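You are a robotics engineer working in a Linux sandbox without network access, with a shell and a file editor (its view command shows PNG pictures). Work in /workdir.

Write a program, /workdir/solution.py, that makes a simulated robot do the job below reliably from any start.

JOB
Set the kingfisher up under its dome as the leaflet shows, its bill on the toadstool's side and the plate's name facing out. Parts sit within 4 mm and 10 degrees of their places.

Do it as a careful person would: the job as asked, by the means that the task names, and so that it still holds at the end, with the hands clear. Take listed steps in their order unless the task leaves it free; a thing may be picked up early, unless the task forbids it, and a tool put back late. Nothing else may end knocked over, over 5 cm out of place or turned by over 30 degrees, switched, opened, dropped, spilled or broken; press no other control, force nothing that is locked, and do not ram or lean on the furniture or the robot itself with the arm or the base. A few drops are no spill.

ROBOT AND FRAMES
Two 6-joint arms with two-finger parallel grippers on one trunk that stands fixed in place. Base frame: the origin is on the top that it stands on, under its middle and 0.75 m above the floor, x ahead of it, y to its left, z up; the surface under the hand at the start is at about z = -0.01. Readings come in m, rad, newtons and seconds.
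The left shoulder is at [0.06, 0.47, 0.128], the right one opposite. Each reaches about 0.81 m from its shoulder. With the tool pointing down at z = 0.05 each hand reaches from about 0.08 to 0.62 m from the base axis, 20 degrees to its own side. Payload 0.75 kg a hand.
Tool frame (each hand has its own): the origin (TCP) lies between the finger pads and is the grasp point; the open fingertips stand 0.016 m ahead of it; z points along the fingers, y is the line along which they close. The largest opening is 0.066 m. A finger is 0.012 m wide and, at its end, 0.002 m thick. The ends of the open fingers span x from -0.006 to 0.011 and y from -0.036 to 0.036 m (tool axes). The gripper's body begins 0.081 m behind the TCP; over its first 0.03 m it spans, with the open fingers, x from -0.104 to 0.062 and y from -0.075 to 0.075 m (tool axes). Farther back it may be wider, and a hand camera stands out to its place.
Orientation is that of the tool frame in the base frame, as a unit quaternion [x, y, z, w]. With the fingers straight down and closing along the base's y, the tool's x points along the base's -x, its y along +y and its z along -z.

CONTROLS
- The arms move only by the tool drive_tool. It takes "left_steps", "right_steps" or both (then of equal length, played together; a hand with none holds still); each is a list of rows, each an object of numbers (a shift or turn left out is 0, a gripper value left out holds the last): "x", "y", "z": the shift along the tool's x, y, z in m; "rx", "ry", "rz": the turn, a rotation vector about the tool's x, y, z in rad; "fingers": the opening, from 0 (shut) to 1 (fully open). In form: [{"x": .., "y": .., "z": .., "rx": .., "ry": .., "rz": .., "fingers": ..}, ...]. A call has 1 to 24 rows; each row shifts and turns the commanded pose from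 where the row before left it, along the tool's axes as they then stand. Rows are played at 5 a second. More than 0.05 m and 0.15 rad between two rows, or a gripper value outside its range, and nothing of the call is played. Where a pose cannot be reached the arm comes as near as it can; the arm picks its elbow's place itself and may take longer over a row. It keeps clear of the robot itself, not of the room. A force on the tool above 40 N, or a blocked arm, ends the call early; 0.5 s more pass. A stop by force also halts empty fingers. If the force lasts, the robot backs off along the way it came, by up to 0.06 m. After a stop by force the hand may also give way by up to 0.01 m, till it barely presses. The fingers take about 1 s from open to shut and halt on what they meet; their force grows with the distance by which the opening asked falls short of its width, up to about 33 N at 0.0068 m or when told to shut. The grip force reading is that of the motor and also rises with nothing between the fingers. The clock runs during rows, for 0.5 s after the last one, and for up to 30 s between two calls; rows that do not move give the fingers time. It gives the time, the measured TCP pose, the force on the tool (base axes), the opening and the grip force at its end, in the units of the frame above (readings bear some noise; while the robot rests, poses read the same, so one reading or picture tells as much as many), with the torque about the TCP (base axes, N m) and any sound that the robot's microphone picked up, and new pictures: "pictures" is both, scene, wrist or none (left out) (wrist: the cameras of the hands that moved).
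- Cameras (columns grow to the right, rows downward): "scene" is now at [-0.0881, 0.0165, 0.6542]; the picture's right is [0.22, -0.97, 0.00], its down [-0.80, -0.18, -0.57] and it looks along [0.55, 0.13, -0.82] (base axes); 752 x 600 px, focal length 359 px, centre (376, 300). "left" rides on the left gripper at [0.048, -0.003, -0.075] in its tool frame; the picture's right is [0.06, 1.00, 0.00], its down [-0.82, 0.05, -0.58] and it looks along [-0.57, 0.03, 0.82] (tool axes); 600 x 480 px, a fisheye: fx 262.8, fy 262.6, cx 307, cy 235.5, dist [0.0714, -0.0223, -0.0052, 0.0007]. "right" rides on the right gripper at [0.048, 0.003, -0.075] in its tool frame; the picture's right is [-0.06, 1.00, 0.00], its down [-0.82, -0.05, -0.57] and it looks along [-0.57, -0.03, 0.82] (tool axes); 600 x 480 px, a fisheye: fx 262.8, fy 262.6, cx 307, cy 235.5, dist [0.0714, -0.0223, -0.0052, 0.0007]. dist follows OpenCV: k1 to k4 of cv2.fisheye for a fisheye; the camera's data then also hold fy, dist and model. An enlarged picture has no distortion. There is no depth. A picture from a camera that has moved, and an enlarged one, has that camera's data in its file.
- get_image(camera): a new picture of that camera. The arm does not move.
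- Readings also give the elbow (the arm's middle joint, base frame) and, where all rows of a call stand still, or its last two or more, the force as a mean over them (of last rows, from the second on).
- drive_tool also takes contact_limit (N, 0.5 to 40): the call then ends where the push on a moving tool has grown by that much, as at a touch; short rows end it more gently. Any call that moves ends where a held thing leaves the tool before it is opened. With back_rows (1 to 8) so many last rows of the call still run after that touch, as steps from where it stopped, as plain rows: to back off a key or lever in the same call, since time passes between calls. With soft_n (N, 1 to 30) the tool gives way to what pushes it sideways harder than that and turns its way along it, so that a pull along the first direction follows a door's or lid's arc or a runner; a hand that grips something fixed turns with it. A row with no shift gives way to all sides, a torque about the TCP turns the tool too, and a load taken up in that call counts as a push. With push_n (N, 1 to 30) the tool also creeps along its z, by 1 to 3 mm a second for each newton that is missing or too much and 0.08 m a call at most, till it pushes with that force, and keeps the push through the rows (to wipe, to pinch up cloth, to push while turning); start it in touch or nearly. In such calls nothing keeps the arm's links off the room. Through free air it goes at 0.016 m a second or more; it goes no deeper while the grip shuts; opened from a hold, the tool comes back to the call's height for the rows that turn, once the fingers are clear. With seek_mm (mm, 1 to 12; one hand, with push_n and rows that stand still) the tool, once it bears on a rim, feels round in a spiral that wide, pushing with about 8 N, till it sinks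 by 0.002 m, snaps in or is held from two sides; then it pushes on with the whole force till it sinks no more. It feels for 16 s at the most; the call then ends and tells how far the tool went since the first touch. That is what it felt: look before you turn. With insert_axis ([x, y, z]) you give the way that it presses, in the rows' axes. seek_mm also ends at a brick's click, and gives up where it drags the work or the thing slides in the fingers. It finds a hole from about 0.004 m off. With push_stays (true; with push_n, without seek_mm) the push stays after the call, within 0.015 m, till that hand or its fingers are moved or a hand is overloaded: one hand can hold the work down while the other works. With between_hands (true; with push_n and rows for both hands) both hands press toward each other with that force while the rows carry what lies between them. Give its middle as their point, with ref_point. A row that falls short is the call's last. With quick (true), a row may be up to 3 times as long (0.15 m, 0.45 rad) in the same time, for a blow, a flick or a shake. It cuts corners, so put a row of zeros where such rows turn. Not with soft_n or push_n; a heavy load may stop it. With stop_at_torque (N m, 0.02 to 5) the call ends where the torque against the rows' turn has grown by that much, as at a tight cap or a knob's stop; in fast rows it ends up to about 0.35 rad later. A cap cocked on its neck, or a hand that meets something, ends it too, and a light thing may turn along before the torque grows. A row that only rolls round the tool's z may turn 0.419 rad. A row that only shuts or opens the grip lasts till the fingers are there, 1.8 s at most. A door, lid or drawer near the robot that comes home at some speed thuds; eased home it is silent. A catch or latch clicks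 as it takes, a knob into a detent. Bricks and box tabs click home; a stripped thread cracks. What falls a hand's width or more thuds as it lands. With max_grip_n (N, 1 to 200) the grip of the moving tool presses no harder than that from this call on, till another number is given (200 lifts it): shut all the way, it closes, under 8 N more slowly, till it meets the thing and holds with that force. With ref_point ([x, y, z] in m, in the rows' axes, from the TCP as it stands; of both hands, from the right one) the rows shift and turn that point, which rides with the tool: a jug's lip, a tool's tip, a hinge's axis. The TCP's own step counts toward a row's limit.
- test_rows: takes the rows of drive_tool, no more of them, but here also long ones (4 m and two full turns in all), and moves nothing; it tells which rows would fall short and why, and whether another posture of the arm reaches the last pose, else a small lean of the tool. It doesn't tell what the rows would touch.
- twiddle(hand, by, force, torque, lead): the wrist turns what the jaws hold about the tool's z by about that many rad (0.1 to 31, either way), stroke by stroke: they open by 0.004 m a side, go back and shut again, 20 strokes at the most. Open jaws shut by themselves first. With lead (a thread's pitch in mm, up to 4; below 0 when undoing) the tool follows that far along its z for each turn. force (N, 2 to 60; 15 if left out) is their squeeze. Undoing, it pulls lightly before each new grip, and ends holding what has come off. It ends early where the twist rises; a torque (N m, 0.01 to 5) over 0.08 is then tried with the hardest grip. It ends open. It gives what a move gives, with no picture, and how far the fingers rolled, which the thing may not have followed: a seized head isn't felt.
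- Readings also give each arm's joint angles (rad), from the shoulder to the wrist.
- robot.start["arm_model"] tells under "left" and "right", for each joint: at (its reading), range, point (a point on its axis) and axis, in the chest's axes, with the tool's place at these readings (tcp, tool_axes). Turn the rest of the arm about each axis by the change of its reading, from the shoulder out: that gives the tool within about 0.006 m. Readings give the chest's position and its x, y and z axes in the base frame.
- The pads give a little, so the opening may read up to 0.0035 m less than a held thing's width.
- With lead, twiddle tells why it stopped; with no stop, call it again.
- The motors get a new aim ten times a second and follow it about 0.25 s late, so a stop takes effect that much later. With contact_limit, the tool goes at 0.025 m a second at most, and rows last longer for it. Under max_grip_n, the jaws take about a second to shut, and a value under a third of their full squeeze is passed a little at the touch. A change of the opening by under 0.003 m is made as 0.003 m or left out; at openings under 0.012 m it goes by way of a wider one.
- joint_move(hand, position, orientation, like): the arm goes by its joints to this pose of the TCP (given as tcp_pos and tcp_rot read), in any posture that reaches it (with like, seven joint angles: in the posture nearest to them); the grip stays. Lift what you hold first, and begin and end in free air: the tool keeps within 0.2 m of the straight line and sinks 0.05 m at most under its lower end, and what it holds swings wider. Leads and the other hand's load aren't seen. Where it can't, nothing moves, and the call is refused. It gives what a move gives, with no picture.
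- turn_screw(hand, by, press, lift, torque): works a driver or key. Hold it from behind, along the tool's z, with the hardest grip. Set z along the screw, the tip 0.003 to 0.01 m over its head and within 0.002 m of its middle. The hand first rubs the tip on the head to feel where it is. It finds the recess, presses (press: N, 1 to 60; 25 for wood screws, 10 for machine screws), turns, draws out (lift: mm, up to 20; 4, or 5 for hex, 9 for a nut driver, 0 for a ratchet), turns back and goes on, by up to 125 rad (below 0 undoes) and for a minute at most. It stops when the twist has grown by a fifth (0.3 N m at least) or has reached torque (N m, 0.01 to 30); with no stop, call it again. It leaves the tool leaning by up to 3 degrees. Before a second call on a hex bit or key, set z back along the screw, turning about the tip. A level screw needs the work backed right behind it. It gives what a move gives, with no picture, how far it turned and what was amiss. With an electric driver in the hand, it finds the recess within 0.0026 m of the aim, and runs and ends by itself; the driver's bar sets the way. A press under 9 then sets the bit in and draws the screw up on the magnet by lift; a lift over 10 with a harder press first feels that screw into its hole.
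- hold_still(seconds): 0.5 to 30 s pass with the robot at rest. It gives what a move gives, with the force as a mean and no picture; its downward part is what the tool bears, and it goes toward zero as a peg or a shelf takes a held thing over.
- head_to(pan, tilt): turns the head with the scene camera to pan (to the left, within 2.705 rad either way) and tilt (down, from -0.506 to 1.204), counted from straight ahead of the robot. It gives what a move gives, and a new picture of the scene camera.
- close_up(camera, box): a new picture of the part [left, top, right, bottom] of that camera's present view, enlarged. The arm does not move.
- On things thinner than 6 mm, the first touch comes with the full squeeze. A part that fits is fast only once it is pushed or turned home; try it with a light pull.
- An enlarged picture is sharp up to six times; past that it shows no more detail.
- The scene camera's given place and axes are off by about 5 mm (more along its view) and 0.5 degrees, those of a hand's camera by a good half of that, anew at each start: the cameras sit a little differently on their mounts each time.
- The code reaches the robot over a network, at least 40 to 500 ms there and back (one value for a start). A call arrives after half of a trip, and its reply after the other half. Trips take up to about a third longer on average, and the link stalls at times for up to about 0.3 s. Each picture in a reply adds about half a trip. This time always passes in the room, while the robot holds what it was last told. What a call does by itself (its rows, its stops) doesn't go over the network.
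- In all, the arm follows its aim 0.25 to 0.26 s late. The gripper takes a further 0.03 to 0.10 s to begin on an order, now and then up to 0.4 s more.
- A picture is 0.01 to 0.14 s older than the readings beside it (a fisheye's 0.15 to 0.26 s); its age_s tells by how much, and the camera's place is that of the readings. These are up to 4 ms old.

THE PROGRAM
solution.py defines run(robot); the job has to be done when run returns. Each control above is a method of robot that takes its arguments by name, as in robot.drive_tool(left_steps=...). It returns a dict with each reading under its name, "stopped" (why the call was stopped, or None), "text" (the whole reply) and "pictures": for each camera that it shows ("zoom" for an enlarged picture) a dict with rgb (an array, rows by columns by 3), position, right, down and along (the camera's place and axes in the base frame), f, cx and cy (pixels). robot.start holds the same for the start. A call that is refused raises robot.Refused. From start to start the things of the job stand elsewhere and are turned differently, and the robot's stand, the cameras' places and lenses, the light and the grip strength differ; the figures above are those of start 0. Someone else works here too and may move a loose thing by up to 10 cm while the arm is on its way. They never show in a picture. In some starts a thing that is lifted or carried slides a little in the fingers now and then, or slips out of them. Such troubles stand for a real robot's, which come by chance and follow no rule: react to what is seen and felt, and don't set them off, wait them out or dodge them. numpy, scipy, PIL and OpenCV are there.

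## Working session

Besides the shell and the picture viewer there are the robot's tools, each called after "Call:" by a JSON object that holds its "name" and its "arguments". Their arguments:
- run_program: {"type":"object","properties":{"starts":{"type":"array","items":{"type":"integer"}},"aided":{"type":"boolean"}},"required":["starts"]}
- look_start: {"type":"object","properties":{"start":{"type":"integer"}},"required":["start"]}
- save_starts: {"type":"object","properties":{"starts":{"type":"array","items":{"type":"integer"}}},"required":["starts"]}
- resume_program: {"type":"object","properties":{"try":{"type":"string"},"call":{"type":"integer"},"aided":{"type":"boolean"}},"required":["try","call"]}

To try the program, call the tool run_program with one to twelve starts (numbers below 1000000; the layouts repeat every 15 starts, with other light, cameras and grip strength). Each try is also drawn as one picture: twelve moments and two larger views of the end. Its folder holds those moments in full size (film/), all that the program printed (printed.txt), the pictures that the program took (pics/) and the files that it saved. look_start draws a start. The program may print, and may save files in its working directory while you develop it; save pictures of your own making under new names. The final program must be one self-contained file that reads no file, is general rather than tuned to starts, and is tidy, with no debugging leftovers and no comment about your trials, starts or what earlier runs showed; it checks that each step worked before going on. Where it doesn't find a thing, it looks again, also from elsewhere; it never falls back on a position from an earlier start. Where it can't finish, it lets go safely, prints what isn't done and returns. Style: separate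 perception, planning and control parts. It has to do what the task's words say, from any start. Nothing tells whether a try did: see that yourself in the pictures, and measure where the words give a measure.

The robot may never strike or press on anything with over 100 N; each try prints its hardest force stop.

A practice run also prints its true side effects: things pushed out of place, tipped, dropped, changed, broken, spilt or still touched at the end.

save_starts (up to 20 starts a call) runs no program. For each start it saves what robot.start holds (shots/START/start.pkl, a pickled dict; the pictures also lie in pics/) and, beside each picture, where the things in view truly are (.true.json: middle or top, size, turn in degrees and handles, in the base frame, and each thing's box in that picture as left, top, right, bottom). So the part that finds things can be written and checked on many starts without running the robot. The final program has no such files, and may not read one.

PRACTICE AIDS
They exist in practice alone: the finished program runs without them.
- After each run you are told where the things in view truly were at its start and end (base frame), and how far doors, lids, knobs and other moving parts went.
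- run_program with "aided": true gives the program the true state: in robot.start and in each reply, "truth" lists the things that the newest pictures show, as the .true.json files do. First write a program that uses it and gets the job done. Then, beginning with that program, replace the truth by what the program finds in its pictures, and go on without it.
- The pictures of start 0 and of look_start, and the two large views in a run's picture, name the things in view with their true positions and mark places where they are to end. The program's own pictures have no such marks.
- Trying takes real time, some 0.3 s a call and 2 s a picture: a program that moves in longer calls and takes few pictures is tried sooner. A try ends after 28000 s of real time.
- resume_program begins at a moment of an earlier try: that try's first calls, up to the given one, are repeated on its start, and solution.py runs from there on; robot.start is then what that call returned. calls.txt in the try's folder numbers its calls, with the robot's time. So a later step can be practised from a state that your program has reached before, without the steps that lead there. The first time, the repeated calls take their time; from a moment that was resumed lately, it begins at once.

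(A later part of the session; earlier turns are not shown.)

```bash
cd /workdir && cat src/55_plan.py src/60_arm.py
```

```text
# ----------------------------------------------------------------------------
# Planning: the steps, the grips and the ways between them
# ----------------------------------------------------------------------------

HOVER = 60 * MM
ABOVE_ALL = 300 * MM


def grasp(point, heading, tilt):
    """The tool with its pads at a point (mm), fingers leaning by `tilt` toward a heading (degrees)."""
    return (upright(np.array(point) * MM, heading * DEG) @ pose_of(turn=(0, np.pi - tilt * DEG, 0))
            @ pose_of(-PAD))


@dataclass
class Grip:
    """The ways to take a part, best tilt first; its width there and the play to let go with (mm); the squeeze (N)."""

    point: tuple
    headings: tuple
    tilts: tuple
    width: float
    force: float
    play: float = 12

    def opening(self, play):
        return min((self.width + play) * MM, FULL_OPENING)


@dataclass
class Step:
    """A part, its place on its host, and how deep it goes in there (m)."""

    part: Body
    host: Body
    seat: np.ndarray
    peg: float
    grip: Grip

    def is_done(self):
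        off = inverse(self.host.pose @ self.seat) @ self.part.pose
        angle = lean_of(off) if self.part.shape.lathed else length(difference(off, IDENTITY)[3:])
        return (self.part.rides_on is self.host and off[2, 3] < 2.8 * MM and length(off[:2, 3]) < 3.6 * MM
                and angle < 9 * DEG)


def leaflet_steps(bench):
    """The steps in the leaflet's order."""
    def step(part, host, place, level, peg, grip):
        return Step(part, host, pose_of(np.array([*place, level]) * MM), peg * MM, grip)

    all_round, plinth = tuple(range(0, 360, 15)), bench.plinth
    between_ridges = tuple((np.arange(14) + 0.5) * 360 / 14)
    by_the_bark = Grip((0, 0, 21), between_ridges, (18, 28, -18, 8, -28, 38, -38, -8), 28.6, 25)
    by_the_spike = Grip((0, 0, 80), all_round, (25, 35, 15), 12.2, 15)
    by_the_cap = Grip((0, 0, 20), all_round, (30, 20, 40, 10), 22.7, 20)
    by_the_head = Grip((-21, 0, 56.5), (0,), (20, 28, 10, 0, -10), 22, 22, play=9)
    by_the_ends = Grip((0, 0, 11), (90,), (30, 20, 10, 0), 45.1, 20)
    by_the_knob = Grip((0, 0, KNOB - 7.5), all_round, (-45, -35, -55), 26.6, 200)
    return [step(bench.stump, plinth, MORTISE, 0, 15, by_the_bark),
            step(bench.bulrushes[0], plinth, RUSH_HOLES[1], 0, 15, by_the_spike),
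            step(bench.bulrushes[1], plinth, RUSH_HOLES[0], 0, 15, by_the_spike),
            step(bench.toadstool, plinth, TOADSTOOL_HOLE, 0, 15, by_the_cap),
            step(bench.bird, bench.stump, (0, 0), STUMP_HEIGHT, 14, by_the_head),
            step(bench.plate, plinth, SLOT, RIM_LEVEL, 9, by_the_ends),
            step(bench.dome, plinth, (0, 0), RIM_LEVEL, 7, by_the_knob)]


def gap(first, second):
    """About the least distance between two bodies; it is only exact where they are close."""
    centres = apply(first.pose, first.shape.centre) - apply(second.pose, second.shape.centre)
    apart = length(centres) - first.shape.radius - second.shape.radius
    if apart > 0.03:
        return apart
    least = 0.03
    for body, other in ((first, second), (second, first)):
        points = apply(inverse(other.pose) @ body.pose, body.shape.skin)
        for solid in other.shape.solids:
            near = points[length(points - solid.centre) < solid.radius + least]
            least = solid.distance(near).min(initial=least)
    return least


def hidden_share(eye, points, screens):
    hidden = np.zeros(len(points), bool)
    for body in screens:
        back = inverse(body.pose)
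        for solid in body.shape.solids:
            entry, leave = solid.stretch(apply(back, eye), unit(points - eye) @ back[:3, :3].T, body.shape.margin)
            hidden |= entry < np.minimum(leave, length(points - eye))
    return hidden.mean()


class Planner:
    """Chooses grips and ways that keep the arm at ease and clear of everything."""

    def __init__(self, bench):
        self.bench = bench
        self.costs = {}

    def grips(self, step):
        """The grips that suit both taking and placing, best first: cost, hand and its pose in the part's frame."""
        self.costs, grip, options = {}, step.grip, []
        for order, hand in enumerate(self.bench.hands):
            for (rank, tilt), heading in itertools.product(enumerate(grip.tilts), grip.headings):
                hold = grasp(grip.point, heading, tilt)
                cost = self._cost(hand, step, step.part.pose, hold, grip.opening(20))
                if np.isfinite(cost) and step.host is not None:
                    cost += self._best_seat(hand, step, hold, hand.posture_for(step.part.pose @ hold))[0]
                options.append((cost + 0.03 * rank + 0.1 * order, hand, hold))
        options.sort(key=lambda option: option[0])
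        log("costs", np.array([o[0] * 100 for o in options[:30:3]]), level=2)  # DEV
        return [option for option in options if np.isfinite(option[0])]

    def making_room(self, part, hand):
        """A step that slides a part's block a little away from the arm's pedestal, held at its far end."""
        block, foot = part.rides_on, hand.kinematics.shoulder
        others = [thing for thing in self.bench.things() if block not in thing.chain()]

        def merit(shift):
            room = min(gap(Body(block.name, block.shape, nudged(block.pose, shift)), other) for other in others)
            return min(room, 10 * MM), length(part.pose[:3, 3] + shift - foot)

        half_length, half_width, _ = block.shape.corners.max(0) / MM
        far_end = -np.sign(apply(inverse(block.pose), foot)[0]) * (half_length - 16)
        grip = Grip((far_end, 0, -5), (0, 180), (20, 10, -20, 30), 2 * half_width, 25)
        return Step(block, None, nudged(block.pose, max(ring(28 * MM, 0, 24), key=merit)), 0, grip)

    def choose_seat(self, hand, step):
        """The pose on its host for the held part; a lathed one is turned as suits the arm."""
        self.costs = {}
        cost, seat = self._best_seat(hand, step, inverse(step.part.local), hand.joints)
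        log("seat", step.part.name, cost, hand.posture_for(step.host.pose @ seat @ inverse(step.part.local)) / DEG)  # DEV
        if not np.isfinite(cost):
            raise Failure(f"the {step.part.name} cannot be placed as it is held")
        return seat

    def route(self, hand, goal, opening, load):
        """Postures that lead up, and then across at the least clear height to above the goal, if any do."""
        start, rise, options = hand.pose, [], []
        least_ease = min(hand.kinematics.ease(hand.joints), 0) - 0.03
        for height in np.arange(min(start[2, 3], goal[2, 3]), 0.46, 0.015):
            first, last = (self._reaching(hand, raised(pose, max(height - pose[2, 3], 0))) for pose in (start, goal))
            rise = rise + [first] if height > start[2, 3] else [first]
            across = [first] + hand.kinematics.between(first, last, 0.025)
            if min(map(hand.kinematics.ease, rise + across)) < least_ease:
                continue
            room = min(self._room(hand, hand.pose_at(posture), opening, load) for posture in across)
            options.append((room, rise + [last]))
            if room > 22 * MM:
                break
        room, postures = max(options, key=lambda option: option[0], default=(0, None))
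        log("route", room / MM, height, level=2)  # DEV
        return postures if room > 6 * MM else None

    def sidestep(self, hand, load):
        """A pose beside the present one from which the load can rise past its neighbours."""
        def room(shift):
            return min(self._room(hand, nudged(hand.pose, shift + UP * height), hand.opening, load)
                       for height in (0.012, 0.03, 0.05))

        shifts = [np.zeros(3), *ring(12 * MM, 0, 8)]
        shift = max(shifts, key=lambda shift: min(room(shift), 8 * MM))
        return nudged(hand.pose, shift + UP * 2 * MM) if shift.any() else None

    def parking_pose(self, hand, tilt=-15):
        """A free pose as far to the hand's own side as may be, where it hides nothing from the scene camera."""
        foot = hand.kinematics.shoulder * (1, 1, 0)
        poses = [upright(foot, np.sign(foot[1]) * heading * DEG) @ grasp((270, 0, ABOVE_ALL / MM), 0, tilt)
                 for heading in range(15, -50, -5)]
        return max(poses, key=lambda pose: min(self._room(hand, pose, FULL_OPENING, None), 28 * MM))

    def resting_pose(self, hand, load):
        """A pose of the hand in which its load touches a free spot of the table near the plinth."""
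        def merit(pose):
            return min(self._room(hand, raised(pose, 15 * MM), hand.opening, load),
                       hand.kinematics.ease(hand.posture_for(pose)) / 10)

        corners = apply(load.pose, load.shape.corners)
        foot = np.r_[corners.mean(0)[:2], corners[:, 2].min()]
        spots = ring(0.18, self.bench.level, 16, at=self.bench.plinth.pose[:2, 3])
        return max((nudged(hand.pose, spot - foot) for spot in spots), key=merit)

    @staticmethod
    def _reaching(hand, pose):
        """The posture for a pose, drawn in toward the arm's foot as far as it takes to keep the elbow bent."""
        inward = unit((hand.kinematics.shoulder - pose[:3, 3]) * (1, 1, 0))
        postures = (hand.posture_for(nudged(pose, inward * way)) for way in np.arange(0, 0.3, 0.005))
        return next((posture for posture in postures if posture[2] > 0.5), hand.posture_for(pose))

    def _best_seat(self, hand, step, hold, coming_from):
        options = []
        for spin in range(0, 360, 15) if step.part.shape.lathed else (0,):
            seat = step.seat @ upright((0, 0, 0), spin * DEG)
            travel = abs(hand.posture_for(step.host.pose @ seat @ hold) - coming_from)[3:].sum()
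            cost = self._cost(hand, step, step.host.pose @ seat, hold, step.grip.opening(step.grip.play))
            options.append((cost + 0.02 * travel, seat))
        return min(options, key=lambda option: option[0])

    def _cost(self, hand, step, place, hold, opening):
        """How awkward it is to work on the part at a place; infinite where it cannot be done."""
        pose = place @ hold
        key = (hand.name, opening, *pose.round(4).ravel())
        if key not in self.costs:
            poses = [pose, backed(pose, HOVER / 2), backed(pose, HOVER), raised(pose, 0.025), raised(pose, 0.06)]
            postures = [hand.posture_for(each) for each in poses + [raised(pose, 0.13)]]
            shares = [min(map(hand.kinematics.ease, postures)) / 0.25]
            if shares[0] > 0:
                shares.append(min(self._working_room(hand, each, opening, step.part) for each in poses))
            self.costs[key] = np.inf
            if min(shares) > 0 and abs(np.diff(postures, axis=0)).max() < 1.5:
                self.costs[key] = (sum((1 - min(share, 1)) ** 2 for share in shares)
                                   + self._blindness(hand, pose, place, step.part)
                                   + abs(postures[0][3:]) @ (0.03, 0, 0.01))
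        return self.costs[key]

    def _figure(self, hand, pose, opening):
        """The fingers, the hand and the forearm as they would be at a pose."""
        fingers = [Body("finger", finger.shape, pose @ pose_of((0, sign * opening / 2, 0)))
                   for finger, sign in zip(hand.fingers, (1, -1))]
        forearm = hand.kinematics.links(hand.posture_for(pose))[1]
        return fingers + [Body("hand", hand.shape, pose), Body("forearm", hand.links[1].shape, forearm)]

    def _obstacles(self, hand, part):
        bodies = self.bench.things() + self.bench.robot_bodies() + self.bench.trunk
        return [Body(body.name, body.shape, body.pose) for body in bodies
                if body is not part and body not in hand.bodies()]

    def _wall_room(self, body):
        walls = self.bench.walls
        return (walls[:, 2] - apply(body.pose, body.shape.corners)[:, :2] @ walls[:, :2].T).min(initial=1)

    def _room(self, hand, pose, opening, load):
        """The least distance of the arm and its load from anything else."""
        figure = self._figure(hand, pose, opening)
        if load is not None:
            figure.append(Body(load.name, load.shape, pose @ load.local))
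        lowest = min(apply(body.pose, body.shape.corners)[:, 2].min() for body in figure)
        return min(lowest - self.bench.level, *map(self._wall_room, figure),
                   *(gap(body, other) for other in self._obstacles(hand, load) for body in figure))

    def _working_room(self, hand, pose, opening, part):
        """The least share of the room that fingers and hand should have while they work on a part."""
        low_things = [host.name for host in (self.bench.plinth, *self.bench.blocks)]
        shares, obstacles = [], self._obstacles(hand, part)
        for body in self._figure(hand, pose, opening):
            wanted_low, wanted = (2 * MM, 8 * MM) if body.name == "finger" else (20 * MM, 22 * MM)
            shares.append((apply(body.pose, body.shape.corners)[:, 2].min() - self.bench.level) / wanted_low)
            shares.append(self._wall_room(body) / wanted)
            shares += [gap(body, other) / (wanted_low if other.name in low_things else
                                           26 * MM if other.name == "pedestal" else wanted) for other in obstacles]
        return min(shares)

    def _blindness(self, hand, pose, place, part):
        """How much of a place the other parts and the hand would hide from the cameras."""
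        dome = part is self.bench.dome
        points = apply(place, ring(66 if dome else 6, 2, 12) * MM)
        screens = [other for other in self.bench.parts if other is not part]
        return (hidden_share((pose @ hand.camera.local)[:3, 3], points, screens) * (0 if dome else 0.4)
                + hidden_share(self.bench.scene.pose[:3, 3], points, screens + self._figure(hand, pose, 0.02))
                * (0.4 if dome else 0.03))


# ----------------------------------------------------------------------------
# Control: moving a soft arm exactly
# ----------------------------------------------------------------------------

def rows_between(poses):
    """The rows of drive_tool that lead from each pose to the next."""
    return [dict(zip(("x", "y", "z", "rx", "ry", "rz"), difference(inverse(before) @ after, IDENTITY).tolist()))
            for before, after in zip(poses, poses[1:])]


class Arm:
    """Drives one hand. Each joint's command leads it by what its friction and load take."""

    def __init__(self, robot, hand):
        self.robot, self.hand, self.kinematics = robot, hand, hand.kinematics
        self.command = hand.reading.pose
        self.trim = np.zeros((2, 6))

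    def can_pass(self, poses, spare):
        """Whether the robot lets the hand through these true poses, with room to spare toward its pedestal."""
        foot = self.kinematics.shoulder * (1, 1, 0.3)
        postures = [self.hand.posture_for(nudged(pose, spare * unit(foot - backed(pose, 0.08)[:3, 3])))
                    for pose in poses]
        path = [*np.linspace(self.hand.joints, postures[0], 10)[1:], *postures[1:]]
        rows = rows_between([self.command] + [self.kinematics.tool(posture) for posture in path])
        return "short" not in self.robot.test_rows(**{self.hand.name + "_steps": rows})["text"]

    def jump(self, pose):
        """Go to a pose in free air by the joints, after which the command is known exactly."""
        reply = self.robot.joint_move(hand=self.hand.name, position=pose[:3, 3].tolist(), like=self.hand.angles,
                                      orientation=Rotation.from_matrix(pose[:3, :3]).as_quat().tolist())
        self.command = pose
        self._note(reply)

    def follow(self, postures, stride):
        """Go through postures, joint by joint."""
        path = [self.hand.joints]
        for posture in postures:
            path += self.kinematics.between(path[-1], posture, stride)
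        self.trim -= 0.5 * self.trim.mean(0)
        self._play([posture + self._friction(posture)[0] + self.trim.mean(0) for posture in path[1:]], rests=2)

    def move(self, pose, stride=6 * MM, free=True):
        """Go straight to a true pose of the hand."""
        self._lead_through(self.hand.line_to(pose, stride), free)

    def settle(self, pose, point, within):
        """Move, then correct with the big joints till a point of the tool frame is where it should be."""
        self.move(pose)
        for _ in range(6):
            miss = apply(pose, point) - apply(self.hand.pose, point)
            log("    settle", miss / MM, difference(self.hand.pose, pose)[3:] / DEG, level=2)  # DEV
            if length(miss * (1, 1, 0.5)) < within:
                break
            slopes = self.kinematics.slopes(self.hand.joints, apply(self.hand.local, point))
            change = np.r_[np.linalg.lstsq(slopes[:, :3], miss, rcond=0.05)[0], 0, 0, 0]
            self._lead_through([self.hand.joints + change], True)

    def open(self, opening):
        self._play([], opening, rests=4)

    def grip(self, force):
        self._play([], 0.0, rests=7, max_grip_n=force)

    def _friction(self, joints):
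        """The middle and the half width (rad) of the band in which a command moves no joint."""
        reach = (self.kinematics.upper * np.sin(joints[1])
                 + self.kinematics.fore * np.sin(joints[1] + joints[2]))
        return (np.array([0, 5 - 66 * reach, -10, 0, 0, 0]) / 1000,
                np.array([2.4, 6 + 33 * reach, 7, 2, 3.5, 2]) / 1000)

    def _lead_through(self, postures, free):
        """Command each joint that has to move just past its band; in free air, learn from where it stops."""
        if min(map(self.kinematics.ease, postures)) < -0.03:
            raise Failure("the place is out of reach")
        at, way, commands = self.hand.joints, np.zeros(6), []
        lead = self.kinematics.joints(self.command) - at - self._friction(at)[0]
        lead += np.clip(self.trim.mean(0) - lead, -0.0015, 0.0015)
        for posture in postures:
            middle, half = self._friction(posture)
            moves = abs(posture - at) > 0.001
            way = np.where(moves, np.sign(posture - at), way)
            lead = np.where(moves, way * half + np.where(way > 0, *self.trim), lead)
            at = np.where(moves, posture, at)
            commands.append(at + middle + lead)
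        self._play(commands)
        log("    move", (at - self.hand.joints) * 1000, way, self.trim.ravel() * 1000, level=2)  # DEV
        if free:
            gains = abs(way) * (0.55 + 0.1 * np.outer((1, -1), way))
            self.trim = np.clip(self.trim + gains * (at - self.hand.joints), -0.03, 0.03)

    def _play(self, commands, opening=None, rests=1, **options):
        """Send commanded postures as rows, then let the arm come to rest."""
        path = [self.kinematics.joints(self.command)]
        for posture in commands:
            path += self.kinematics.between(path[-1], posture, 0.04)
        poses = [self.command] + [self.kinematics.tool(posture) for posture in path[1:]]
        poses += poses[-1:] * rests
        rows = rows_between(poses)
        if opening is not None:
            rows[0]["fingers"] = float(min(opening / FULL_OPENING, 1))
        for first in range(0, len(rows), 24):
            reply = self.robot.drive_tool(**{self.hand.name + "_steps": rows[first:first + 24]}, **options)
            self.command = poses[min(first + 24, len(rows))]
            self._note(reply)

    def _note(self, reply):
        self.hand.note(reply)
        self.hand.force = np.array(reply[self.hand.name + "_contact_force"])  # DEV
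        if reply["stopped"] or "out of reach" in reply["text"]:
            self.command = self.hand.reading.pose
            raise Failure("the arm was stopped: " + (reply["stopped"] or "out of reach"))
```

```bash
cd /workdir && cat src/40_eyes.py src/50_chain.py; cat dev/build.py dev/devlog.py dev/base.py
```

```text
# ----------------------------------------------------------------------------
# Perception: the cameras, and where the hand truly is
# ----------------------------------------------------------------------------

FULL_OPENING = 66 * MM
PAD = np.array([2.5, 0, 9]) * MM


def camera_pose(picture):
    axes = np.c_[picture["right"], picture["down"], picture["along"]]
    return pose_of(picture["position"], Rotation.from_matrix(axes).as_rotvec())


class Camera(Body):
    """One of the robot's cameras. Its colours are balanced on the table's green."""

    def __init__(self, robot, name, rides_on=None):
        self.robot, self.lens = robot, robot.start["pictures"][name]
        super().__init__(name, None, camera_pose(self.lens))
        self.ride_on(rides_on)
        self.size = np.array(self.lens["rgb"].shape[1::-1])
        rgb = cv2.blur(np.asarray(self.lens["rgb"], np.float32), (5, 5)).reshape(-1, 3)
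        tone = tones(rgb)
        green = (tone[:, 0] > 3.9) & (abs(tone[:, 1] + 0.08) < 0.1) & (abs(tone[:, 2] + 0.32) < 0.13)
        self.gains = TABLE_RGB / np.median(rgb[green], axis=0) if green.sum() > 2000 else 1.0

    def pixels(self, points):
        """Where points lie in the camera's whole picture."""
        lens, local = self.lens, apply(inverse(self.pose), points)
        angle = np.minimum(np.arctan2(length(local[:, :2]), local[:, 2]), 1.0)
        if lens.get("model") == "fisheye":
            radius = angle * np.polyval([*lens["dist"][::-1], 1], angle ** 2)
        else:
            radius = np.tan(angle)
        return unit(local[:, :2]) * lens["f"] * radius[:, None] + (lens["cx"], lens["cy"])

    def view_of(self, points, border=8):
        """A new, enlarged picture of the region round the points."""
        pixels = self.pixels(points)
        low = np.clip(pixels.min(0) - border, 0, self.size - 40)
        high = np.clip(pixels.max(0) + border, low + 40, self.size)
        reply = self.robot.close_up(camera=self.name, box=[int(v) for v in (*low, *high)])
        return View(reply["pictures"]["zoom"], self, self.gains)

    def whole_view(self):
        return View(self.robot.get_image(camera=self.name)["pictures"][self.name], self, self.gains)

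    def turn(self, pan, tilt):
        """Turn the head by these angles from the way it looked at first."""
        pan, tilt = np.add(self.robot.start["head pan, tilt"], (pan, tilt)).tolist()
        self.pose = camera_pose(self.robot.head_to(pan=pan, tilt=min(tilt, 1.2))["pictures"][self.name])


class Hand(Body):
    """A gripper and its arm. Its pose is the true one: the motors' reading, corrected by sight."""

    def __init__(self, robot, side):
        self.reading = Body("reading", None)
        super().__init__(side, hand_shape(), np.eye(4), self.reading)
        self.kinematics = Kinematics(robot.start["arm_model"][side], robot.start["chest position"])
        self.fingers = [Body("finger", finger_shape(sign), np.eye(4), self) for sign in (1, -1)]
        self.links = [Body("upper arm", link_shape(25, (0, 330)), np.eye(4)),
                      Body("forearm", link_shape(32, (-30, 325)), np.eye(4))]
        self.angles, self.joints, self.opening = [], np.zeros(6), 0.0
        self.leeway = 20 * MM
        self.note(robot.start)
        self.camera = Camera(robot, side, self)

    def note(self, readings):
        self.angles = list(readings[self.name + "_joint angles"])
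        self.joints = self.kinematics.joints_read(self.angles, readings[self.name + "_tcp_pos"])
        self.reading.pose, self.pose = self.kinematics.tool(self.joints), self.pose_at(self.joints)
        self.opening = readings[self.name + "_opening"]
        for finger, sign in zip(self.fingers, (1, -1)):
            finger.local = pose_of((0, sign * self.opening / 2, 0))
        for link, pose in zip(self.links, self.kinematics.links(self.joints)):
            link.pose = pose

    def bodies(self):
        return [self] + self.fingers + self.links

    def posture_for(self, pose):
        """The joint readings at which the hand truly has this pose."""
        return self.kinematics.joints(carried(pose, self.pose, self.reading.pose))

    def pose_at(self, posture):
        return carried(self.kinematics.tool(posture), self.reading.pose, self.pose)

    def is_far_from(self, expected):
        """Whether sight corrects the pose so much that a thing was rather moved; each doubt widens the leeway."""
        far = length((self.pose - expected)[:3, 3]) > self.leeway
        self.leeway += 5 * MM * far
        return far

    def line_to(self, pose, stride):
        """Postures along the straight way to a true pose."""
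        start, way = self.pose, difference(pose, self.pose)
        shares = np.linspace(0, 1, int(extent(way) / stride) + 3)[1:]
        return [self.posture_for(nudged(start, way[:3] * share, way[3:] * share)) for share in shares]

    def calibrate(self):
        """Find how the camera sits on its mount from where it sees the fingers; tell whether it saw them."""
        mount = self.camera.local
        view = self.camera.view_of(apply(self.pose, np.array([(0, -45, 25), (0, 45, 25), (0, 0, -30)]) * MM))
        traces = fit([view], self.fingers, [], [Belief(self.camera, 3, 0.2)], (40, 20, 10, 5, 3))
        seen = min(support(traces, finger) for finger in self.fingers) > 0.45
        if not seen:
            self.camera.local = mount
        log("fingers", [round(support(traces, f), 2) for f in self.fingers], self.camera.local[:3, 3] / MM)  # DEV
        snap("fingers", [view], traces)  # DEV
        return seen


# ----------------------------------------------------------------------------
# Planning: the arm's kinematics
# ----------------------------------------------------------------------------

class Kinematics:
    """A six-joint arm: waist, shoulder (from upright), elbow, roll, pitch and spin."""

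    def __init__(self, model, chest):
        points = np.array(model["point"]) + chest
        self.shoulder = points[1]
        upper, fore = points[3] - points[1], points[5] - points[3]
        self.upper, self.fore = length(upper), length(fore)
        self.hand = length(np.array(model["tcp"]) + chest - points[5])
        crank = model["at"][3] - np.arccos(unit(upper) @ unit(fore))
        mirror = np.sign(model["axis"][0][2])
        self.signs = np.array([mirror, 1, 1, mirror, 1, mirror])
        self.zero = np.array([0, crank, -crank, 0, 0, 0])
        self.limits = np.delete(model["range"], 2, 0) + self.zero[:, None]

    def links(self, joints):
        """The poses of the upper arm, the forearm and the tool, each with z along the link."""
        upper = upright(self.shoulder, joints[0]) @ pose_of(turn=(0, joints[1], 0))
        fore = upper @ pose_of(UP * self.upper, (0, joints[2], 0))
        wrist = fore @ pose_of(UP * self.fore, Rotation.from_euler("ZYZ", joints[3:]).as_rotvec())
        return upper, fore, wrist @ pose_of(UP * self.hand)

    def tool(self, joints):
        return self.links(joints)[2]

    def slopes(self, joints, point):
        """How a point of the tool frame moves with each joint."""
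        moved = np.array([apply(self.tool(joints + 1e-4 * axis), point) for axis in np.eye(6)])
        return (moved - apply(self.tool(joints), point)).T / 1e-4

    def joints_read(self, angles, position):
        """The posture from the motors' rounded angles, refined by the finer reading of the TCP."""
        joints = np.delete(angles, 2) * self.signs + self.zero
        miss = position - self.tool(joints)[:3, 3]
        return joints + np.linalg.lstsq(self.slopes(joints, (0, 0, 0)), miss, rcond=0.05)[0]

    def joints(self, tool):
        """The elbow-up, wrist-down posture for a pose; out of reach the arm is stretched toward it."""
        x, y, z = tool[:3, 3] - self.hand * tool[:3, 2] - self.shoulder
        cosine = (x * x + y * y + z * z - self.upper ** 2 - self.fore ** 2) / (2 * self.upper * self.fore)
        elbow = np.arccos(np.clip(cosine, -1, 1))
        shoulder = np.arctan2(np.hypot(x, y), z) - np.arctan2(self.fore * np.sin(elbow),
                                                              self.upper + self.fore * np.cos(elbow))
        waist = np.arctan2(y, x)
        wrist = Rotation.from_euler("ZY", [waist, shoulder + elbow]).as_matrix().T @ tool[:3, :3]
        return np.array([waist, shoulder, elbow, np.arctan2(wrist[1, 2], wrist[0, 2]),
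                         np.arccos(np.clip(wrist[2, 2], -1, 1)), np.arctan2(wrist[2, 1], -wrist[2, 0])])

    def ease(self, joints):
        """How far (rad) a posture is from the joints' ends, a stretched arm and a straight wrist."""
        return min((joints - self.limits[:, 0]).min(), (self.limits[:, 1] - joints).min(),
                   (joints[2] - 0.3) / 2, (joints[4] - 0.1) / 2)

    def between(self, start, end, stride):
        """Postures after `start` up to `end`, about a stride of the tool apart."""
        tools = [self.tool(joints) for joints in np.linspace(start, end, 7)]
        longest = max(extent(difference(after, before)) for before, after in zip(tools, tools[1:]))
        return list(np.linspace(start, end, int(6 * longest / stride) + 2)[1:])


import glob,re,sys
def source(dev=True):
    s=''.join(open(f).read() for f in sorted(glob.glob('/workdir/src/*.py')))
    s=re.sub(r'\{\{\w+=([-\d.]+)\}\}',r'\1',s)
    if not dev: return ''.join(l for l in s.splitlines(True) if not l.rstrip().endswith('# DEV')).rstrip()+'\n'
    return s+'\n'+open('/workdir/dev/draw.py').read()+open('/workdir/dev/devlog.py').read()
if __name__=='__main__':
    a=sys.argv[1:]
    if a==['final']: s=source(False)
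    else: s=source()+''.join(open(f).read() for f in a)+'\n_run=run\ndef run(robot): _run(Spy(robot))\n'
    open('/workdir/solution.py','w').write(s);compile(s,'solution.py','exec')
import pickle as _pk, os as _os, time as _time
np.set_printoptions(suppress=True, precision=1, linewidth=220)
_LOG = None
def log(*a, level=1):
    global _LOG
    if _LOG is None: _LOG = open('log.txt', 'w')
    print(('' if level == 1 else '~') + f'[{_ST["n"]} {_ST["t"]:.0f}s]', *[f'{x:.2f}' if isinstance(x, float) else x for x in a], file=_LOG, flush=True)
_ST = dict(n=0, t=0.0, snap=0, truth=None)
class Spy:
    def __init__(s, robot): s._r = robot; s.start = robot.start; s.Refused = robot.Refused
    def __getattr__(s, name):
        def f(**k):
            _ST['n'] += 1
            r = getattr(s._r, name)(**k)
            _ST['t'] = r.get('t', _ST['t'])
            if r.get('truth'): _ST['truth'] = r['truth']
            extra = {a: b for a, b in r.items() if not a.startswith(('left_', 'right_', 'chest', 'head', 'left joints', 'right joints')) and a not in ('text', 't', 'pictures', 'truth', 'taken') and 'times;' not in a and b is not None}
            if extra: log('REPLY', name, extra)
            return r
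        return f
def snap(tag, views, traces, bodies=()):
    _os.makedirs('snap', exist_ok=True)
    n = f'snap/{_ST["n"]:04d}_{tag.replace(" ", "_")}'
    ims = [draw(v, traces) for v in views]
    cv2.imwrite(n + '.jpg', np.hstack([cv2.resize(i, (int(i.shape[1] * 600 / i.shape[0]), 600)) for i in ims]), [1, 88])
    _pk.dump(dict(views=[dict(jpg=cv2.imencode('.jpg', np.clip(v.rgb, 0, 255).astype(np.uint8), [1, 97, cv2.IMWRITE_JPEG_SAMPLING_FACTOR, cv2.IMWRITE_JPEG_SAMPLING_FACTOR_444])[1], f=v.f, cx=v.centre[0] + .5, cy=v.centre[1] + .5, pose=v.camera.pose, name=v.camera.name) for v in views],
                  bodies=[(b.name, b.pose) for b in bodies]), open(n + '.pkl', 'wb'))
def d6(a, b=np.eye(4)): d = difference(a, b); return np.r_[d[:3] / MM, d[3:] / DEG]
import glob,json,pickle,os,sys
sys.path.insert(0,'/workdir/dev')
from mont import mont
from build import source
open('/workdir/tmp/_all.py','w').write(source());exec(compile(source(),'/workdir/tmp/_all.py','exec'))
def log(*a,level=1): print(*a)
def snap(*a): pass
np.set_printoptions(suppress=True,precision=2,linewidth=200)
def loadpic(p):
    p=p.replace('.png','');j=json.load(open(p+'.json'));j['rgb']=cv2.imread(p+'.png')[...,::-1].copy();return j
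def campose(j):
    T=np.eye(4);T[:3,:3]=Rotation.from_matrix(np.c_[j['right'],j['down'],j['along']]).as_matrix();T[:3,3]=j['position'];return T
def loadview(p):
    j=loadpic(p);v=View(j,Body('cam',None,campose(j)));v.given=campose(j);v.path=p;return v
exec(open('/workdir/dev/draw.py').read())
def d6(a,b=np.eye(4)): d=difference(a,b);return np.r_[d[:3]/MM,d[3:]/DEG]
def loadsnap(p):
    d=pickle.load(open(glob.glob(p)[0],'rb'));vs=[]
    for v in d['views']:
        v['rgb']=cv2.imdecode(v['jpg'],1);vs.append(View(v,Body(v['name'],None,v['pose'])))
    return vs,d['bodies']
def raw(v,g=1): return np.clip(v.rgb[...,::-1]*g,0,255).astype(np.uint8)
```

```bash
cd /workdir && ls runs | tail -15; ls runs/*029*52* | head -30; cat dev/ev dev/sm dev/lg; cat dev/mock.py | head -150
```

```text
028_start38
029_start43
029_start44
029_start45
029_start46
029_start47
029_start48
029_start49
029_start50
029_start51
029_start52
029_start53
029_start54
m0_mock
m1_mock
calls.txt
film
film.png
log.txt
pics
printed.txt
snap
solution.py
#!/bin/bash
# only the eventful steps of runs
for r in "$@"; do dev/sm $r | python3 -c "
import sys,re
for l in sys.stdin:
    if l[:2]=='==': print(l[7:].strip()[5:],end=':');continue
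    print(''.join('|'+s.strip() for s in l.split('|') if re.search(r'[<(]|v-|#[1-9]|#0\.[5-9]| [lr]0 | r12|vl.*vl|llll',s)))
"; done
#!/bin/bash
# short summary of runs: dev/sm 017
for d in /workdir/runs/$1*; do echo "== $(basename $d)"; python3 - $d <<'PY'
import sys,re
o='';n=0
for l in open(sys.argv[1]+'/log.txt'):
    if l[0]=='~': continue
    c=l[1:].split()[0];t=re.sub(r'\s+',' ',l.split('] ',1)[1].strip()) if '] ' in l else ''
    if t.startswith('grip'): w=t.split();o+=f' | {c} {w[1][:6]} {w[2][0]}{w[3][:-3]} #{w[4]} t{w[-1][:-3]} '
    elif t.startswith('line 2.5'): o+='l'
    elif t.startswith('lower'): o+='v'
    elif t.startswith('RESULT'): o+='+' if 'True' in t else '-'
    elif t.startswith('FAILURE'): o+=f' <{c}:{t[8:].replace("the arm was stopped: ","")[:64]}>'
    elif t.startswith('NOTE'): o+=f' ({c}:{t[5:60]})'
print(o)
PY
done
#!/bin/bash
# usage: lg RUN from to [pattern]
f=$(ls -d runs/$1*/ | tail -1)log.txt
sed 's/np.float64//g; s/  */ /g; s/\[ /[/g; s/ \]/]/g; s/\. / /g; s/\.\]/]/g' $f | awk -v a=${2:-0} -v b=${3:-99999} -v all=${ALL:-0} '{t=$1; if (substr(t,1,1)=="~" && !all) next; gsub(/[^0-9]/,"",t); if (t+0>=a && t+0<=b) print}' | grep -E "${4:-.}" | sed -E 's/^(~?)\[([0-9]+) [0-9]+s\]/\1\2/' | cut -c1-${W:-160}
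"""Offline stand-in for the robot: renders the program's own models. usage: mock.py layout [event...]
events: move:NAME:call:dx:dy   drop:NAME:nthcall[:yaw]   slide:NAME:nthcall:mm   jam:NAME"""
import sys,time;sys.path.insert(0,'/workdir/dev')
import base
from base import *
def rgb_of(c):
    if c is None: return np.array([35.,33,28])
    b,r,bl=np.mean(COLOURS[c],1)
    if c=='hole': b=2.6
    if c=='finger': b=3.6
    if c=='ebony': b=3.85
    if c=='brass': b,bl=4.6,-1.2
    if c=='wood': bl=-.5
    g=b-(r+bl)/3;return np.clip(np.exp([g+r,g,g+bl])-10,0,255)
class Mock:
    class Refused(Exception): pass
    def __init__(s,n,events):
        s.start=pickle.load(open(f'/workdir/shots/{n}/start.pkl','rb'));s.n=0;s.ev=[e.split(':') for e in events];s.rng=np.random.default_rng(n)
        for p in s.start['pictures'].values(): p['real']=p['rgb']
        T={t['name']:t for k in (n%15,n%15+15,n%15+30) for f in glob.glob(f'/workdir/shots/{k}/pics/*.true.json') for t in json.load(open(f))['things']}
        B=s.B=Bench(s);v=View(s.start['pictures']['scene'],B.scene,B.scene.gains)
        P=lambda k,z:upright((*T[k]['centre'][:2],z),T[k]['yaw']*DEG)
        B.plinth.pose=P('mossy plinth',.02) if 'mossy plinth' in T else upright((*TopView(v,.015).matches(plinth_pattern,.095,[0])[0][:2,3],.02),(-130 if n==8 else -90)*DEG)
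        B.blocks[0].pose=P('groundwork block',.014);B.blocks[1].pose=P('bird block',.014);B.dome.pose=P('knobbed dome',-.01)
        B.leaflet.pose=TopView(v,-.01).matches(leaflet_pattern,.27,np.arange(0,360,4)*DEG)[0]
        for p in s.start['pictures'].values(): p['rgb']=np.zeros_like(p['rgb'])
        s.steps=leaflet_steps(B);s.cmd={h:h.reading.pose for h in B.hands};s.cams={c.name:c for c in [B.scene]+[h.camera for h in B.hands]};s.head0=B.scene.pose;s.since=0
        for h in B.hands: h.local=pose_of(s.rng.normal(0,.005,3),s.rng.normal(0,.015,3))
    def setq(s,h,q,opening):
        a=np.insert((q-h.kinematics.zero)*h.kinematics.signs,2,0);h.note({h.name+'_joint angles':a,h.name+'_tcp_pos':h.kinematics.tool(q)[:3,3],h.name+'_opening':opening})
    def reply(s,stopped=None,**k):
        s.n+=1
        for e in s.ev:
            if e[0]=='move' and int(e[2])==s.n:
                b=next(b for b in s.B.things() if b.name.startswith(e[1]));b.pose=nudged(b.pose,(float(e[3])*MM,float(e[4])*MM,0));print('** moved',b.name)
        r=dict(stopped=stopped,text='',t=0,**k)
        for h in s.B.hands: r.update({h.name+'_joint angles':h.angles,h.name+'_tcp_pos':h.reading.pose[:3,3],h.name+'_opening':h.opening,h.name+'_contact_force':[0,0,0]})
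        return r
    def fall(s,p,yaw=None):
        for host,home in list(p.homes.items())+[(t.host,t.seat) for t in s.steps if t.part.name==p.name]:
            if host is None: continue
            off=inverse(host.pose@home)@p.pose
            if length(off[:2,3])<3*MM and off[2,3]<12*MM and lean_of(off)<.2: p.rides_on,p.local=host,home@upright((0,0,0),np.pi*round(yaw_of(off)/np.pi));return
        p.ride_on(None)
        if p in s.B.blocks or p is s.B.dome: p.pose=upright((*p.pose[:2,3],.014 if p is not s.B.dome else -.01),yaw_of(p.pose));return
        rests=base.resting_poses(p.shape) if hasattr(base,'resting_poses') else [pose_of(UP*.015,(0,1.5,0))]
        at=np.r_[p.pose[:2,3],-.01];on=length((at-s.B.plinth.pose[:3,3])[:2])<.05;at[2]+=.03*on
        p.pose=upright(at,s.rng.uniform(0,6.28) if yaw is None else float(yaw)*DEG)@rests[s.rng.integers(len(rests))]
        for k in range(3000):
            if min(gap(Body('',p.shape,raised(p.pose,.002)),o) for o in s.B.things() if o is not p)>(.001 if on else .012): break
            p.local=p.local.copy();p.local[:2,3]=at[:2]+s.rng.normal(0,min(.005+k*.0005,.02 if on else 1),2)
        print('** lies',p.name,d6(p.pose))
    def drive_tool(s,left_steps=None,right_steps=None,**k):
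        h=s.B.hands[right_steps is not None];rows=left_steps or right_steps;assert 0<len(rows)<=24
        held=[p for p in s.B.things() if p.rides_on is h]
        for r in rows:
            m=[r.get(a,0) for a in 'x y z rx ry rz'.split()]
            if length(m[:3])>.05 or length(m[3:])>.15: raise s.Refused('row too long')
        for r in rows:
            m=[r.get(a,0) for a in 'x y z rx ry rz'.split()];s.cmd[h]=s.cmd[h]@pose_of(m[:3],m[3:]);mid,half=Arm._friction(h,h.joints);c=h.kinematics.joints(s.cmd[h])-mid
            o=h.opening
            if 'fingers' in r:
                o=r['fingers']*FULL_OPENING
                if o==0:
                    pad=apply(h.pose,PAD)
                    for p in s.B.blocks+[s.B.dome]+s.B.parts:
                        line=apply(inverse(p.pose)@h.pose,grid([-.002,0,.0025,.005,.007],span(.033,.0002),[0,.005,.009,.0125,.0155]).reshape(-1,3));ins=np.any([x.distance(line)<0 for x in p.shape.solids],0)
                        if ins.any():
                            y=apply(inverse(h.pose)@p.pose,line[ins])[:,1];o=np.ptp(y)-.0007;p.pose=nudged(p.pose,-h.pose[:3,1]*(y.max()+y.min())/2);p.ride_on(h);s.since*=p in held;break
                elif held: s.fall(held.pop())
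            s.setq(h,np.clip(h.joints,c-half,c+half),o)
        for p in held:
            s.since+=1
            for e in s.ev:
                if e[0]=='jam' and p.name.startswith(e[1]) and length((p.pose-s.B.plinth.pose)[:3,3])<.08 and p.pose[2,3]<.034: return s.reply('force')
                if e[0] in('drop','slide') and p.name.startswith(e[1]) and int(e[2])==s.since:
                    s.ev.remove(e);print('**',e)
                    if e[0]=='slide': p.pose=raised(p.pose,-float(e[3])*MM);break
                    s.fall(p,*e[3:]);s.setq(h,h.joints,0.);return s.reply('the held thing left the tool')
        return s.reply()
    def joint_move(s,hand,position,orientation,like):
        h=s.B.hands[hand=='right'];s.cmd[h]=pose_of(position,Rotation.from_quat(orientation).as_rotvec());q=h.kinematics.joints(s.cmd[h]);s.setq(h,q-Arm._friction(h,q)[0],h.opening);return s.reply()
    def test_rows(s,**k): return s.reply()
    def render(s,cam,f,cx,cy,w,h):
        im=np.empty((h,w,3),np.uint8);im[:]=TABLE_RGB;v=View(dict(rgb=im[:2,:2],f=f,cx=cx,cy=cy),cam);eye=cam.pose[:3,3];items=[]
        def poly(pts): return np.clip(v.project(pts)*16,-3e5,3e5).astype(np.int32)
        for b in s.B.things()+s.B.robot_bodies():
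            if b is cam.rides_on or (cam.rides_on and b.name in('upper arm','forearm')): continue
            low=b in(s.B.plinth,*s.B.blocks);T=b.pose;stands=b.rides_on is not None and b in s.B.parts and not b.held
            for i,x in enumerate(b.shape.solids+b.shape.holes):
                if stands and x.corners[:,2].max()<.0005: continue
                P=apply(T,x.corners)
                if apply(inverse(cam.pose),P)[:,2].min()<.003: continue
                d=length(P.mean(0)-eye)-.02*isinstance(x,Hole)
                items.append((10-.1*i if low else d,b,x,P))
        for _,b,x,P in sorted(items,key=lambda t:-t[0]):
            hull=cv2.convexHull(poly(P));c=x.colour or('cap' if b.name=='toadstool' else None)
            if isinstance(x,GlassRim): cv2.polylines(im,[poly(P)],True,(135,150,125),max(1,int(.0025*f/length(P[0]-eye))-1),cv2.LINE_AA,4)
            elif b.shape.clear: o=im.copy();cv2.fillConvexPoly(o,hull,(200,215,200),cv2.LINE_AA,4);im=cv2.addWeighted(im,.88,o,.12,0)
            else:
                cv2.fillConvexPoly(im,hull,rgb_of(c).tolist(),cv2.LINE_AA,4)
                if b in s.B.blocks: cv2.fillConvexPoly(im,cv2.convexHull(poly(P[x.corners[:,2]>-.001])),(rgb_of(c)*1.4).tolist(),cv2.LINE_AA,4)
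        T=cam.pose;return dict(rgb=im+s.rng.normal(0,1.5,im.shape).astype(np.float32).clip(0),f=f,cx=cx,cy=cy,position=T[:3,3],right=T[:3,0],down=T[:3,1],along=T[:3,2])
    def get_image(s,camera):
        c=s.cams[camera];L=c.lens;return s.reply(pictures={camera:s.render(c,L['f'],L['cx'],L['cy'],*c.size)})
    def head_to(s,pan,tilt):
        p0,t0=s.start['head pan, tilt'];s.B.scene.pose=nudged(s.head0@pose_of(turn=(t0-tilt,0,0)),turn=UP*(pan-p0));return s.get_image('scene')
    def close_up(s,camera,box):
        c=s.cams[camera];L=c.lens;u=(grid(np.linspace(box[0],box[2],3),np.linspace(box[1],box[3],3)).reshape(-1,2)-(L['cx'],L['cy']))/L['f']
        if camera!='scene': u=unit(u)*np.tan(np.minimum(length(u)*.96,1.05))[:,None];u=u[1::2]
        lo,hi=u.min(0),u.max(0);f=min(c.size/(hi-lo));w,h=((hi-lo)*f).astype(int)
        return s.reply(pictures={'zoom':s.render(c,f,*(-lo*f),w,h)})
if __name__=='__main__':
    import shutil;d=f'/workdir/runs/m{os.environ.get("M",0)}_mock';shutil.rmtree(d,ignore_errors=True);os.makedirs(d);os.chdir(d)
    exec(open('/workdir/dev/devlog.py').read(),base.__dict__)
    base.SEEN=.25;m=Mock(int(sys.argv[1]),sys.argv[2:]);t0=time.time();only=os.environ.get('ONLY')
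    if only:
        full=base.leaflet_steps;first,last=int(only[0]),int(only[-1])
        def part_of(B):
            S=full(B)
            for t in S[:first]: t.part.stand_on(t.host,t.seat)
            return S[first:last+1]
        part_of(m.B);base.leaflet_steps=part_of
    base.run(base.Spy(m));print([int(t.part.rides_on is t.host) for t in m.steps],m.n,'calls',round(time.time()-t0),'s');sys.stdout.flush();os.system('/workdir/dev/sm '+os.path.basename(d))
```

View /workdir/start0/pics/000_scene.png

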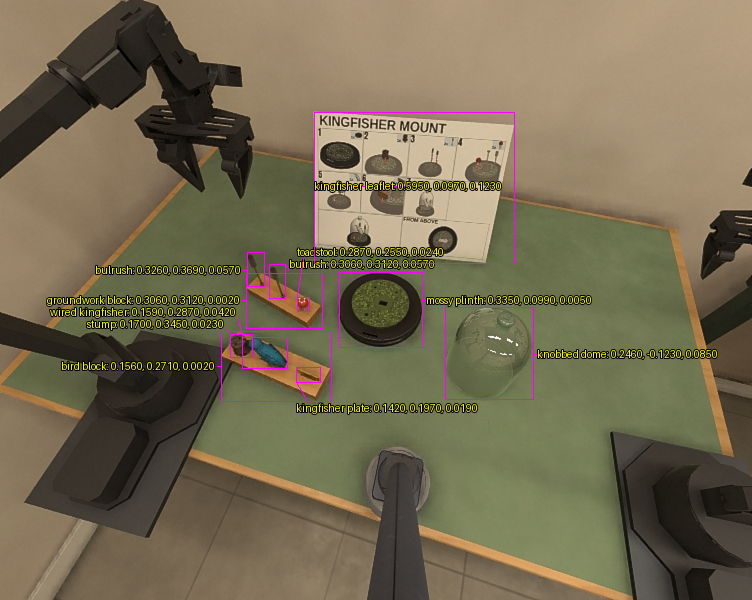

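```bash
cd /workdir && dev/ev 029 | cut -c1-400; for r in 43 52; do n=$(grep -m1 'grip plate' runs/029_start$r/log.txt | sed 's/\[\([0-9]*\).*/\1/'); W=200 dev/lg 029_start$r $n $((n+32)) 'plate|FAIL|REPLY' | head -14; done; cat dev/slides
```

```text
43:|202 plate l12 #0.16 t20  <218:stopped in row 6 (left hand): the held thing left the tool; the >
44:
45:
46:
47:|298 dome l12 #0.16 t-45  <304:the dome is not where it was>
48:|158 bird l12 #0.17 t20 lvlllvlvv+
49:|259 dome r12 #0.30 t-55 lvv+
50:
51:
52:|194 plate l12 #0.50 t10  <207:stopped in row 6 (left hand): the held thing left the tool; the > (218:survey failed) (226:survey failed) (234:survey failed) (242:survey failed) <250:the plate is not to be seen> (259:survey failed) (267:survey failed) (275:survey failed) (283:survey failed) <291:the plate is not to be seen> (300:survey failed) (308:survey failed) (316:survey failed) (324:survey 
53:
54:|232 dome l12 #0.19 t-45  <238:the dome is not where it was>
202 REPLY test_rows {'every row is in reach': ''}
202 grip plate left 12.00 0.16 [-94.8 16.4 114 27.6 50.7 -100.7] tilt 20.00
205 plate sup [88 69] [75 -0 -0.8 0.4 -0.1 0.2] held [2 -15.9 154.2] [-2.5 1.1 -0.3 -1.2 0.1 0.8] 65.50 [0 -9 0]
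208 plate sup [87 85] [75 -0 -0.2 0 -0 0.1] held [-2.2 -8.8 38.6] [-3.6 3.3 -0.6 -1.5 -0.4 0.7] 65.50 [-0 -1 3]
214 plate sup [86 84] [75 -0.1 -0 1.4 -0.4 0.1] held [-0.8 0.6 11] [-3.7 3.7 -0.9 -1.4 -0.3 0.6] 65.50 [-0 -8 -3]
217 plate sup [86 83] [74.7 -0.9 14.3 0.4 0.6 0.7] held [-0.1 0.1 11.5] [-3.4 1.9 -0.8 -1.5 -0.2 0.6] 45.20 [-0 -1 -5]
217 seat plate 0.06 [-76.5 38.3 79.1 21.2 58.5 -88.6]
218 REPLY drive_tool {'stopped': 'stopped in row 6 (left hand): the held thing left the tool; the commanded pose is now the measured one', 'stopped in row 6 (left hand)': 'the held thing left the tool
218 FAILURE the arm was stopped: stopped in row 6 (left hand): the held thing left the tool; the commanded pose is now the measured one
229 shows plate bird block 0.82 [104.9 143.6 21.5 -2 2.3 -102.7]
231 REPLY test_rows {'every row is in reach': ''}
231 grip plate left 12.00 0.17 [-86.1 15.8 111.6 9.1 50.7 -79] tilt 10.00
234 plate sup [88 72] [75 0 -0.4 -0.5 -0.2 -0.2] held [3 -5.2 78.2] [-1.7 1.7 -1 -1.5 0.2 0.4] 65.50 [1 1 4]
194 REPLY test_rows {'every row is in reach': ''}
194 grip plate left 12.00 0.50 [-82.4 10.5 118.2 11.8 48.7 -99.2] tilt 10.00
197 plate sup [87 71] [75.1 -0 0.2 0.7 1 -0.5] held [-1.4 1.1 161.8] [-15.7 4.2 14.5 -1.8 -0.7 0.5] 65.30 [2 -8 3]
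200 plate sup [86 83] [75 -0 -0.4 -0.3 0.5 0.2] held [1.8 -7.6 39.9] [-13.1 2.6 13.9 -1.9 -1.1 1.2] 65.30 [-0 -1 4]
203 plate sup [85 83] [75 -0 -0.2 0.1 0.3 0.2] held [0.3 -0.2 11.1] [-12.5 2.6 13.7 -2 -1 1.2] 65.30 [-0 -2 4]
206 plate sup [85 84] [75.1 0.7 13.5 -1.1 0.3 0] held [0 -1 11.4] [-12.8 2.8 13.7 -1.9 -0.9 1.1] 45.10 [-1 0 -6]
206 seat plate 0.06 [-71.5 33.6 85.4 10.6 57 -80.9]
207 REPLY drive_tool {'stopped': 'stopped in row 6 (left hand): the held thing left the tool; the commanded pose is now the measured one', 'stopped in row 6 (left hand)': 'the held thing left the tool
207 FAILURE the arm was stopped: stopped in row 6 (left hand): the held thing left the tool; the commanded pose is now the measured one
217 shows plate bird block 0.13 [138.8 181.4 6.7 10 -7.7 -81.9]
218 shows plate plinth 0.00 [245.6 61.2 7.8 -0.2 0.3 -86.9]
225 shows plate bird block 0.16 [138.4 182.7 5.8 10.1 -8.5 -81.6]
226 shows plate plinth 0.00 [245 62.8 7.6 -0.2 0.4 -87.3]
#!/usr/bin/env python3
import sys,re,glob,numpy as np
for f in sorted(sum((glob.glob(f'/workdir/runs/{a}*/log.txt') for a in sys.argv[1:]),[])):
    prev=None;o='';ph=None;mx=0;mr=0
    for l in open(f):
        if ' sup ' not in l: continue
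        c=l[1:].split()[0];t=l.split('] ',1)[1];g=[np.array(x.split(),float) for x in re.findall(r'\[([^\]]*)\]',t)];n=t.split(' sup')[0];op=float(re.search(r'\] ([\d.]+) \[',t)[1])
        W=dict(stump=28.6,bulrush=12,toadstool=22.7,bird=22,plate=45,dome=27).get(n,0);held=op<W+4
        if prev and prev[0]==n and held and np.linalg.norm(g[2]-prev[1])>3: o+=f' {c}:{n}{(g[2]-prev[1]).round(1)}{"H" if prev[2] else "P"}z{g[1][2]:.0f}'
        prev=(n,g[2],held)
        if ph is not None: mx=max(mx,np.linalg.norm((g[3]-ph)[:3]));mr=max(mr,np.linalg.norm((g[3]-ph)[3:]))
        ph=g[3]
    print(f.split('/')[-2],f'jump {mx:.0f}mm {mr:.0f}deg',re.sub(' +',' ',o))
```

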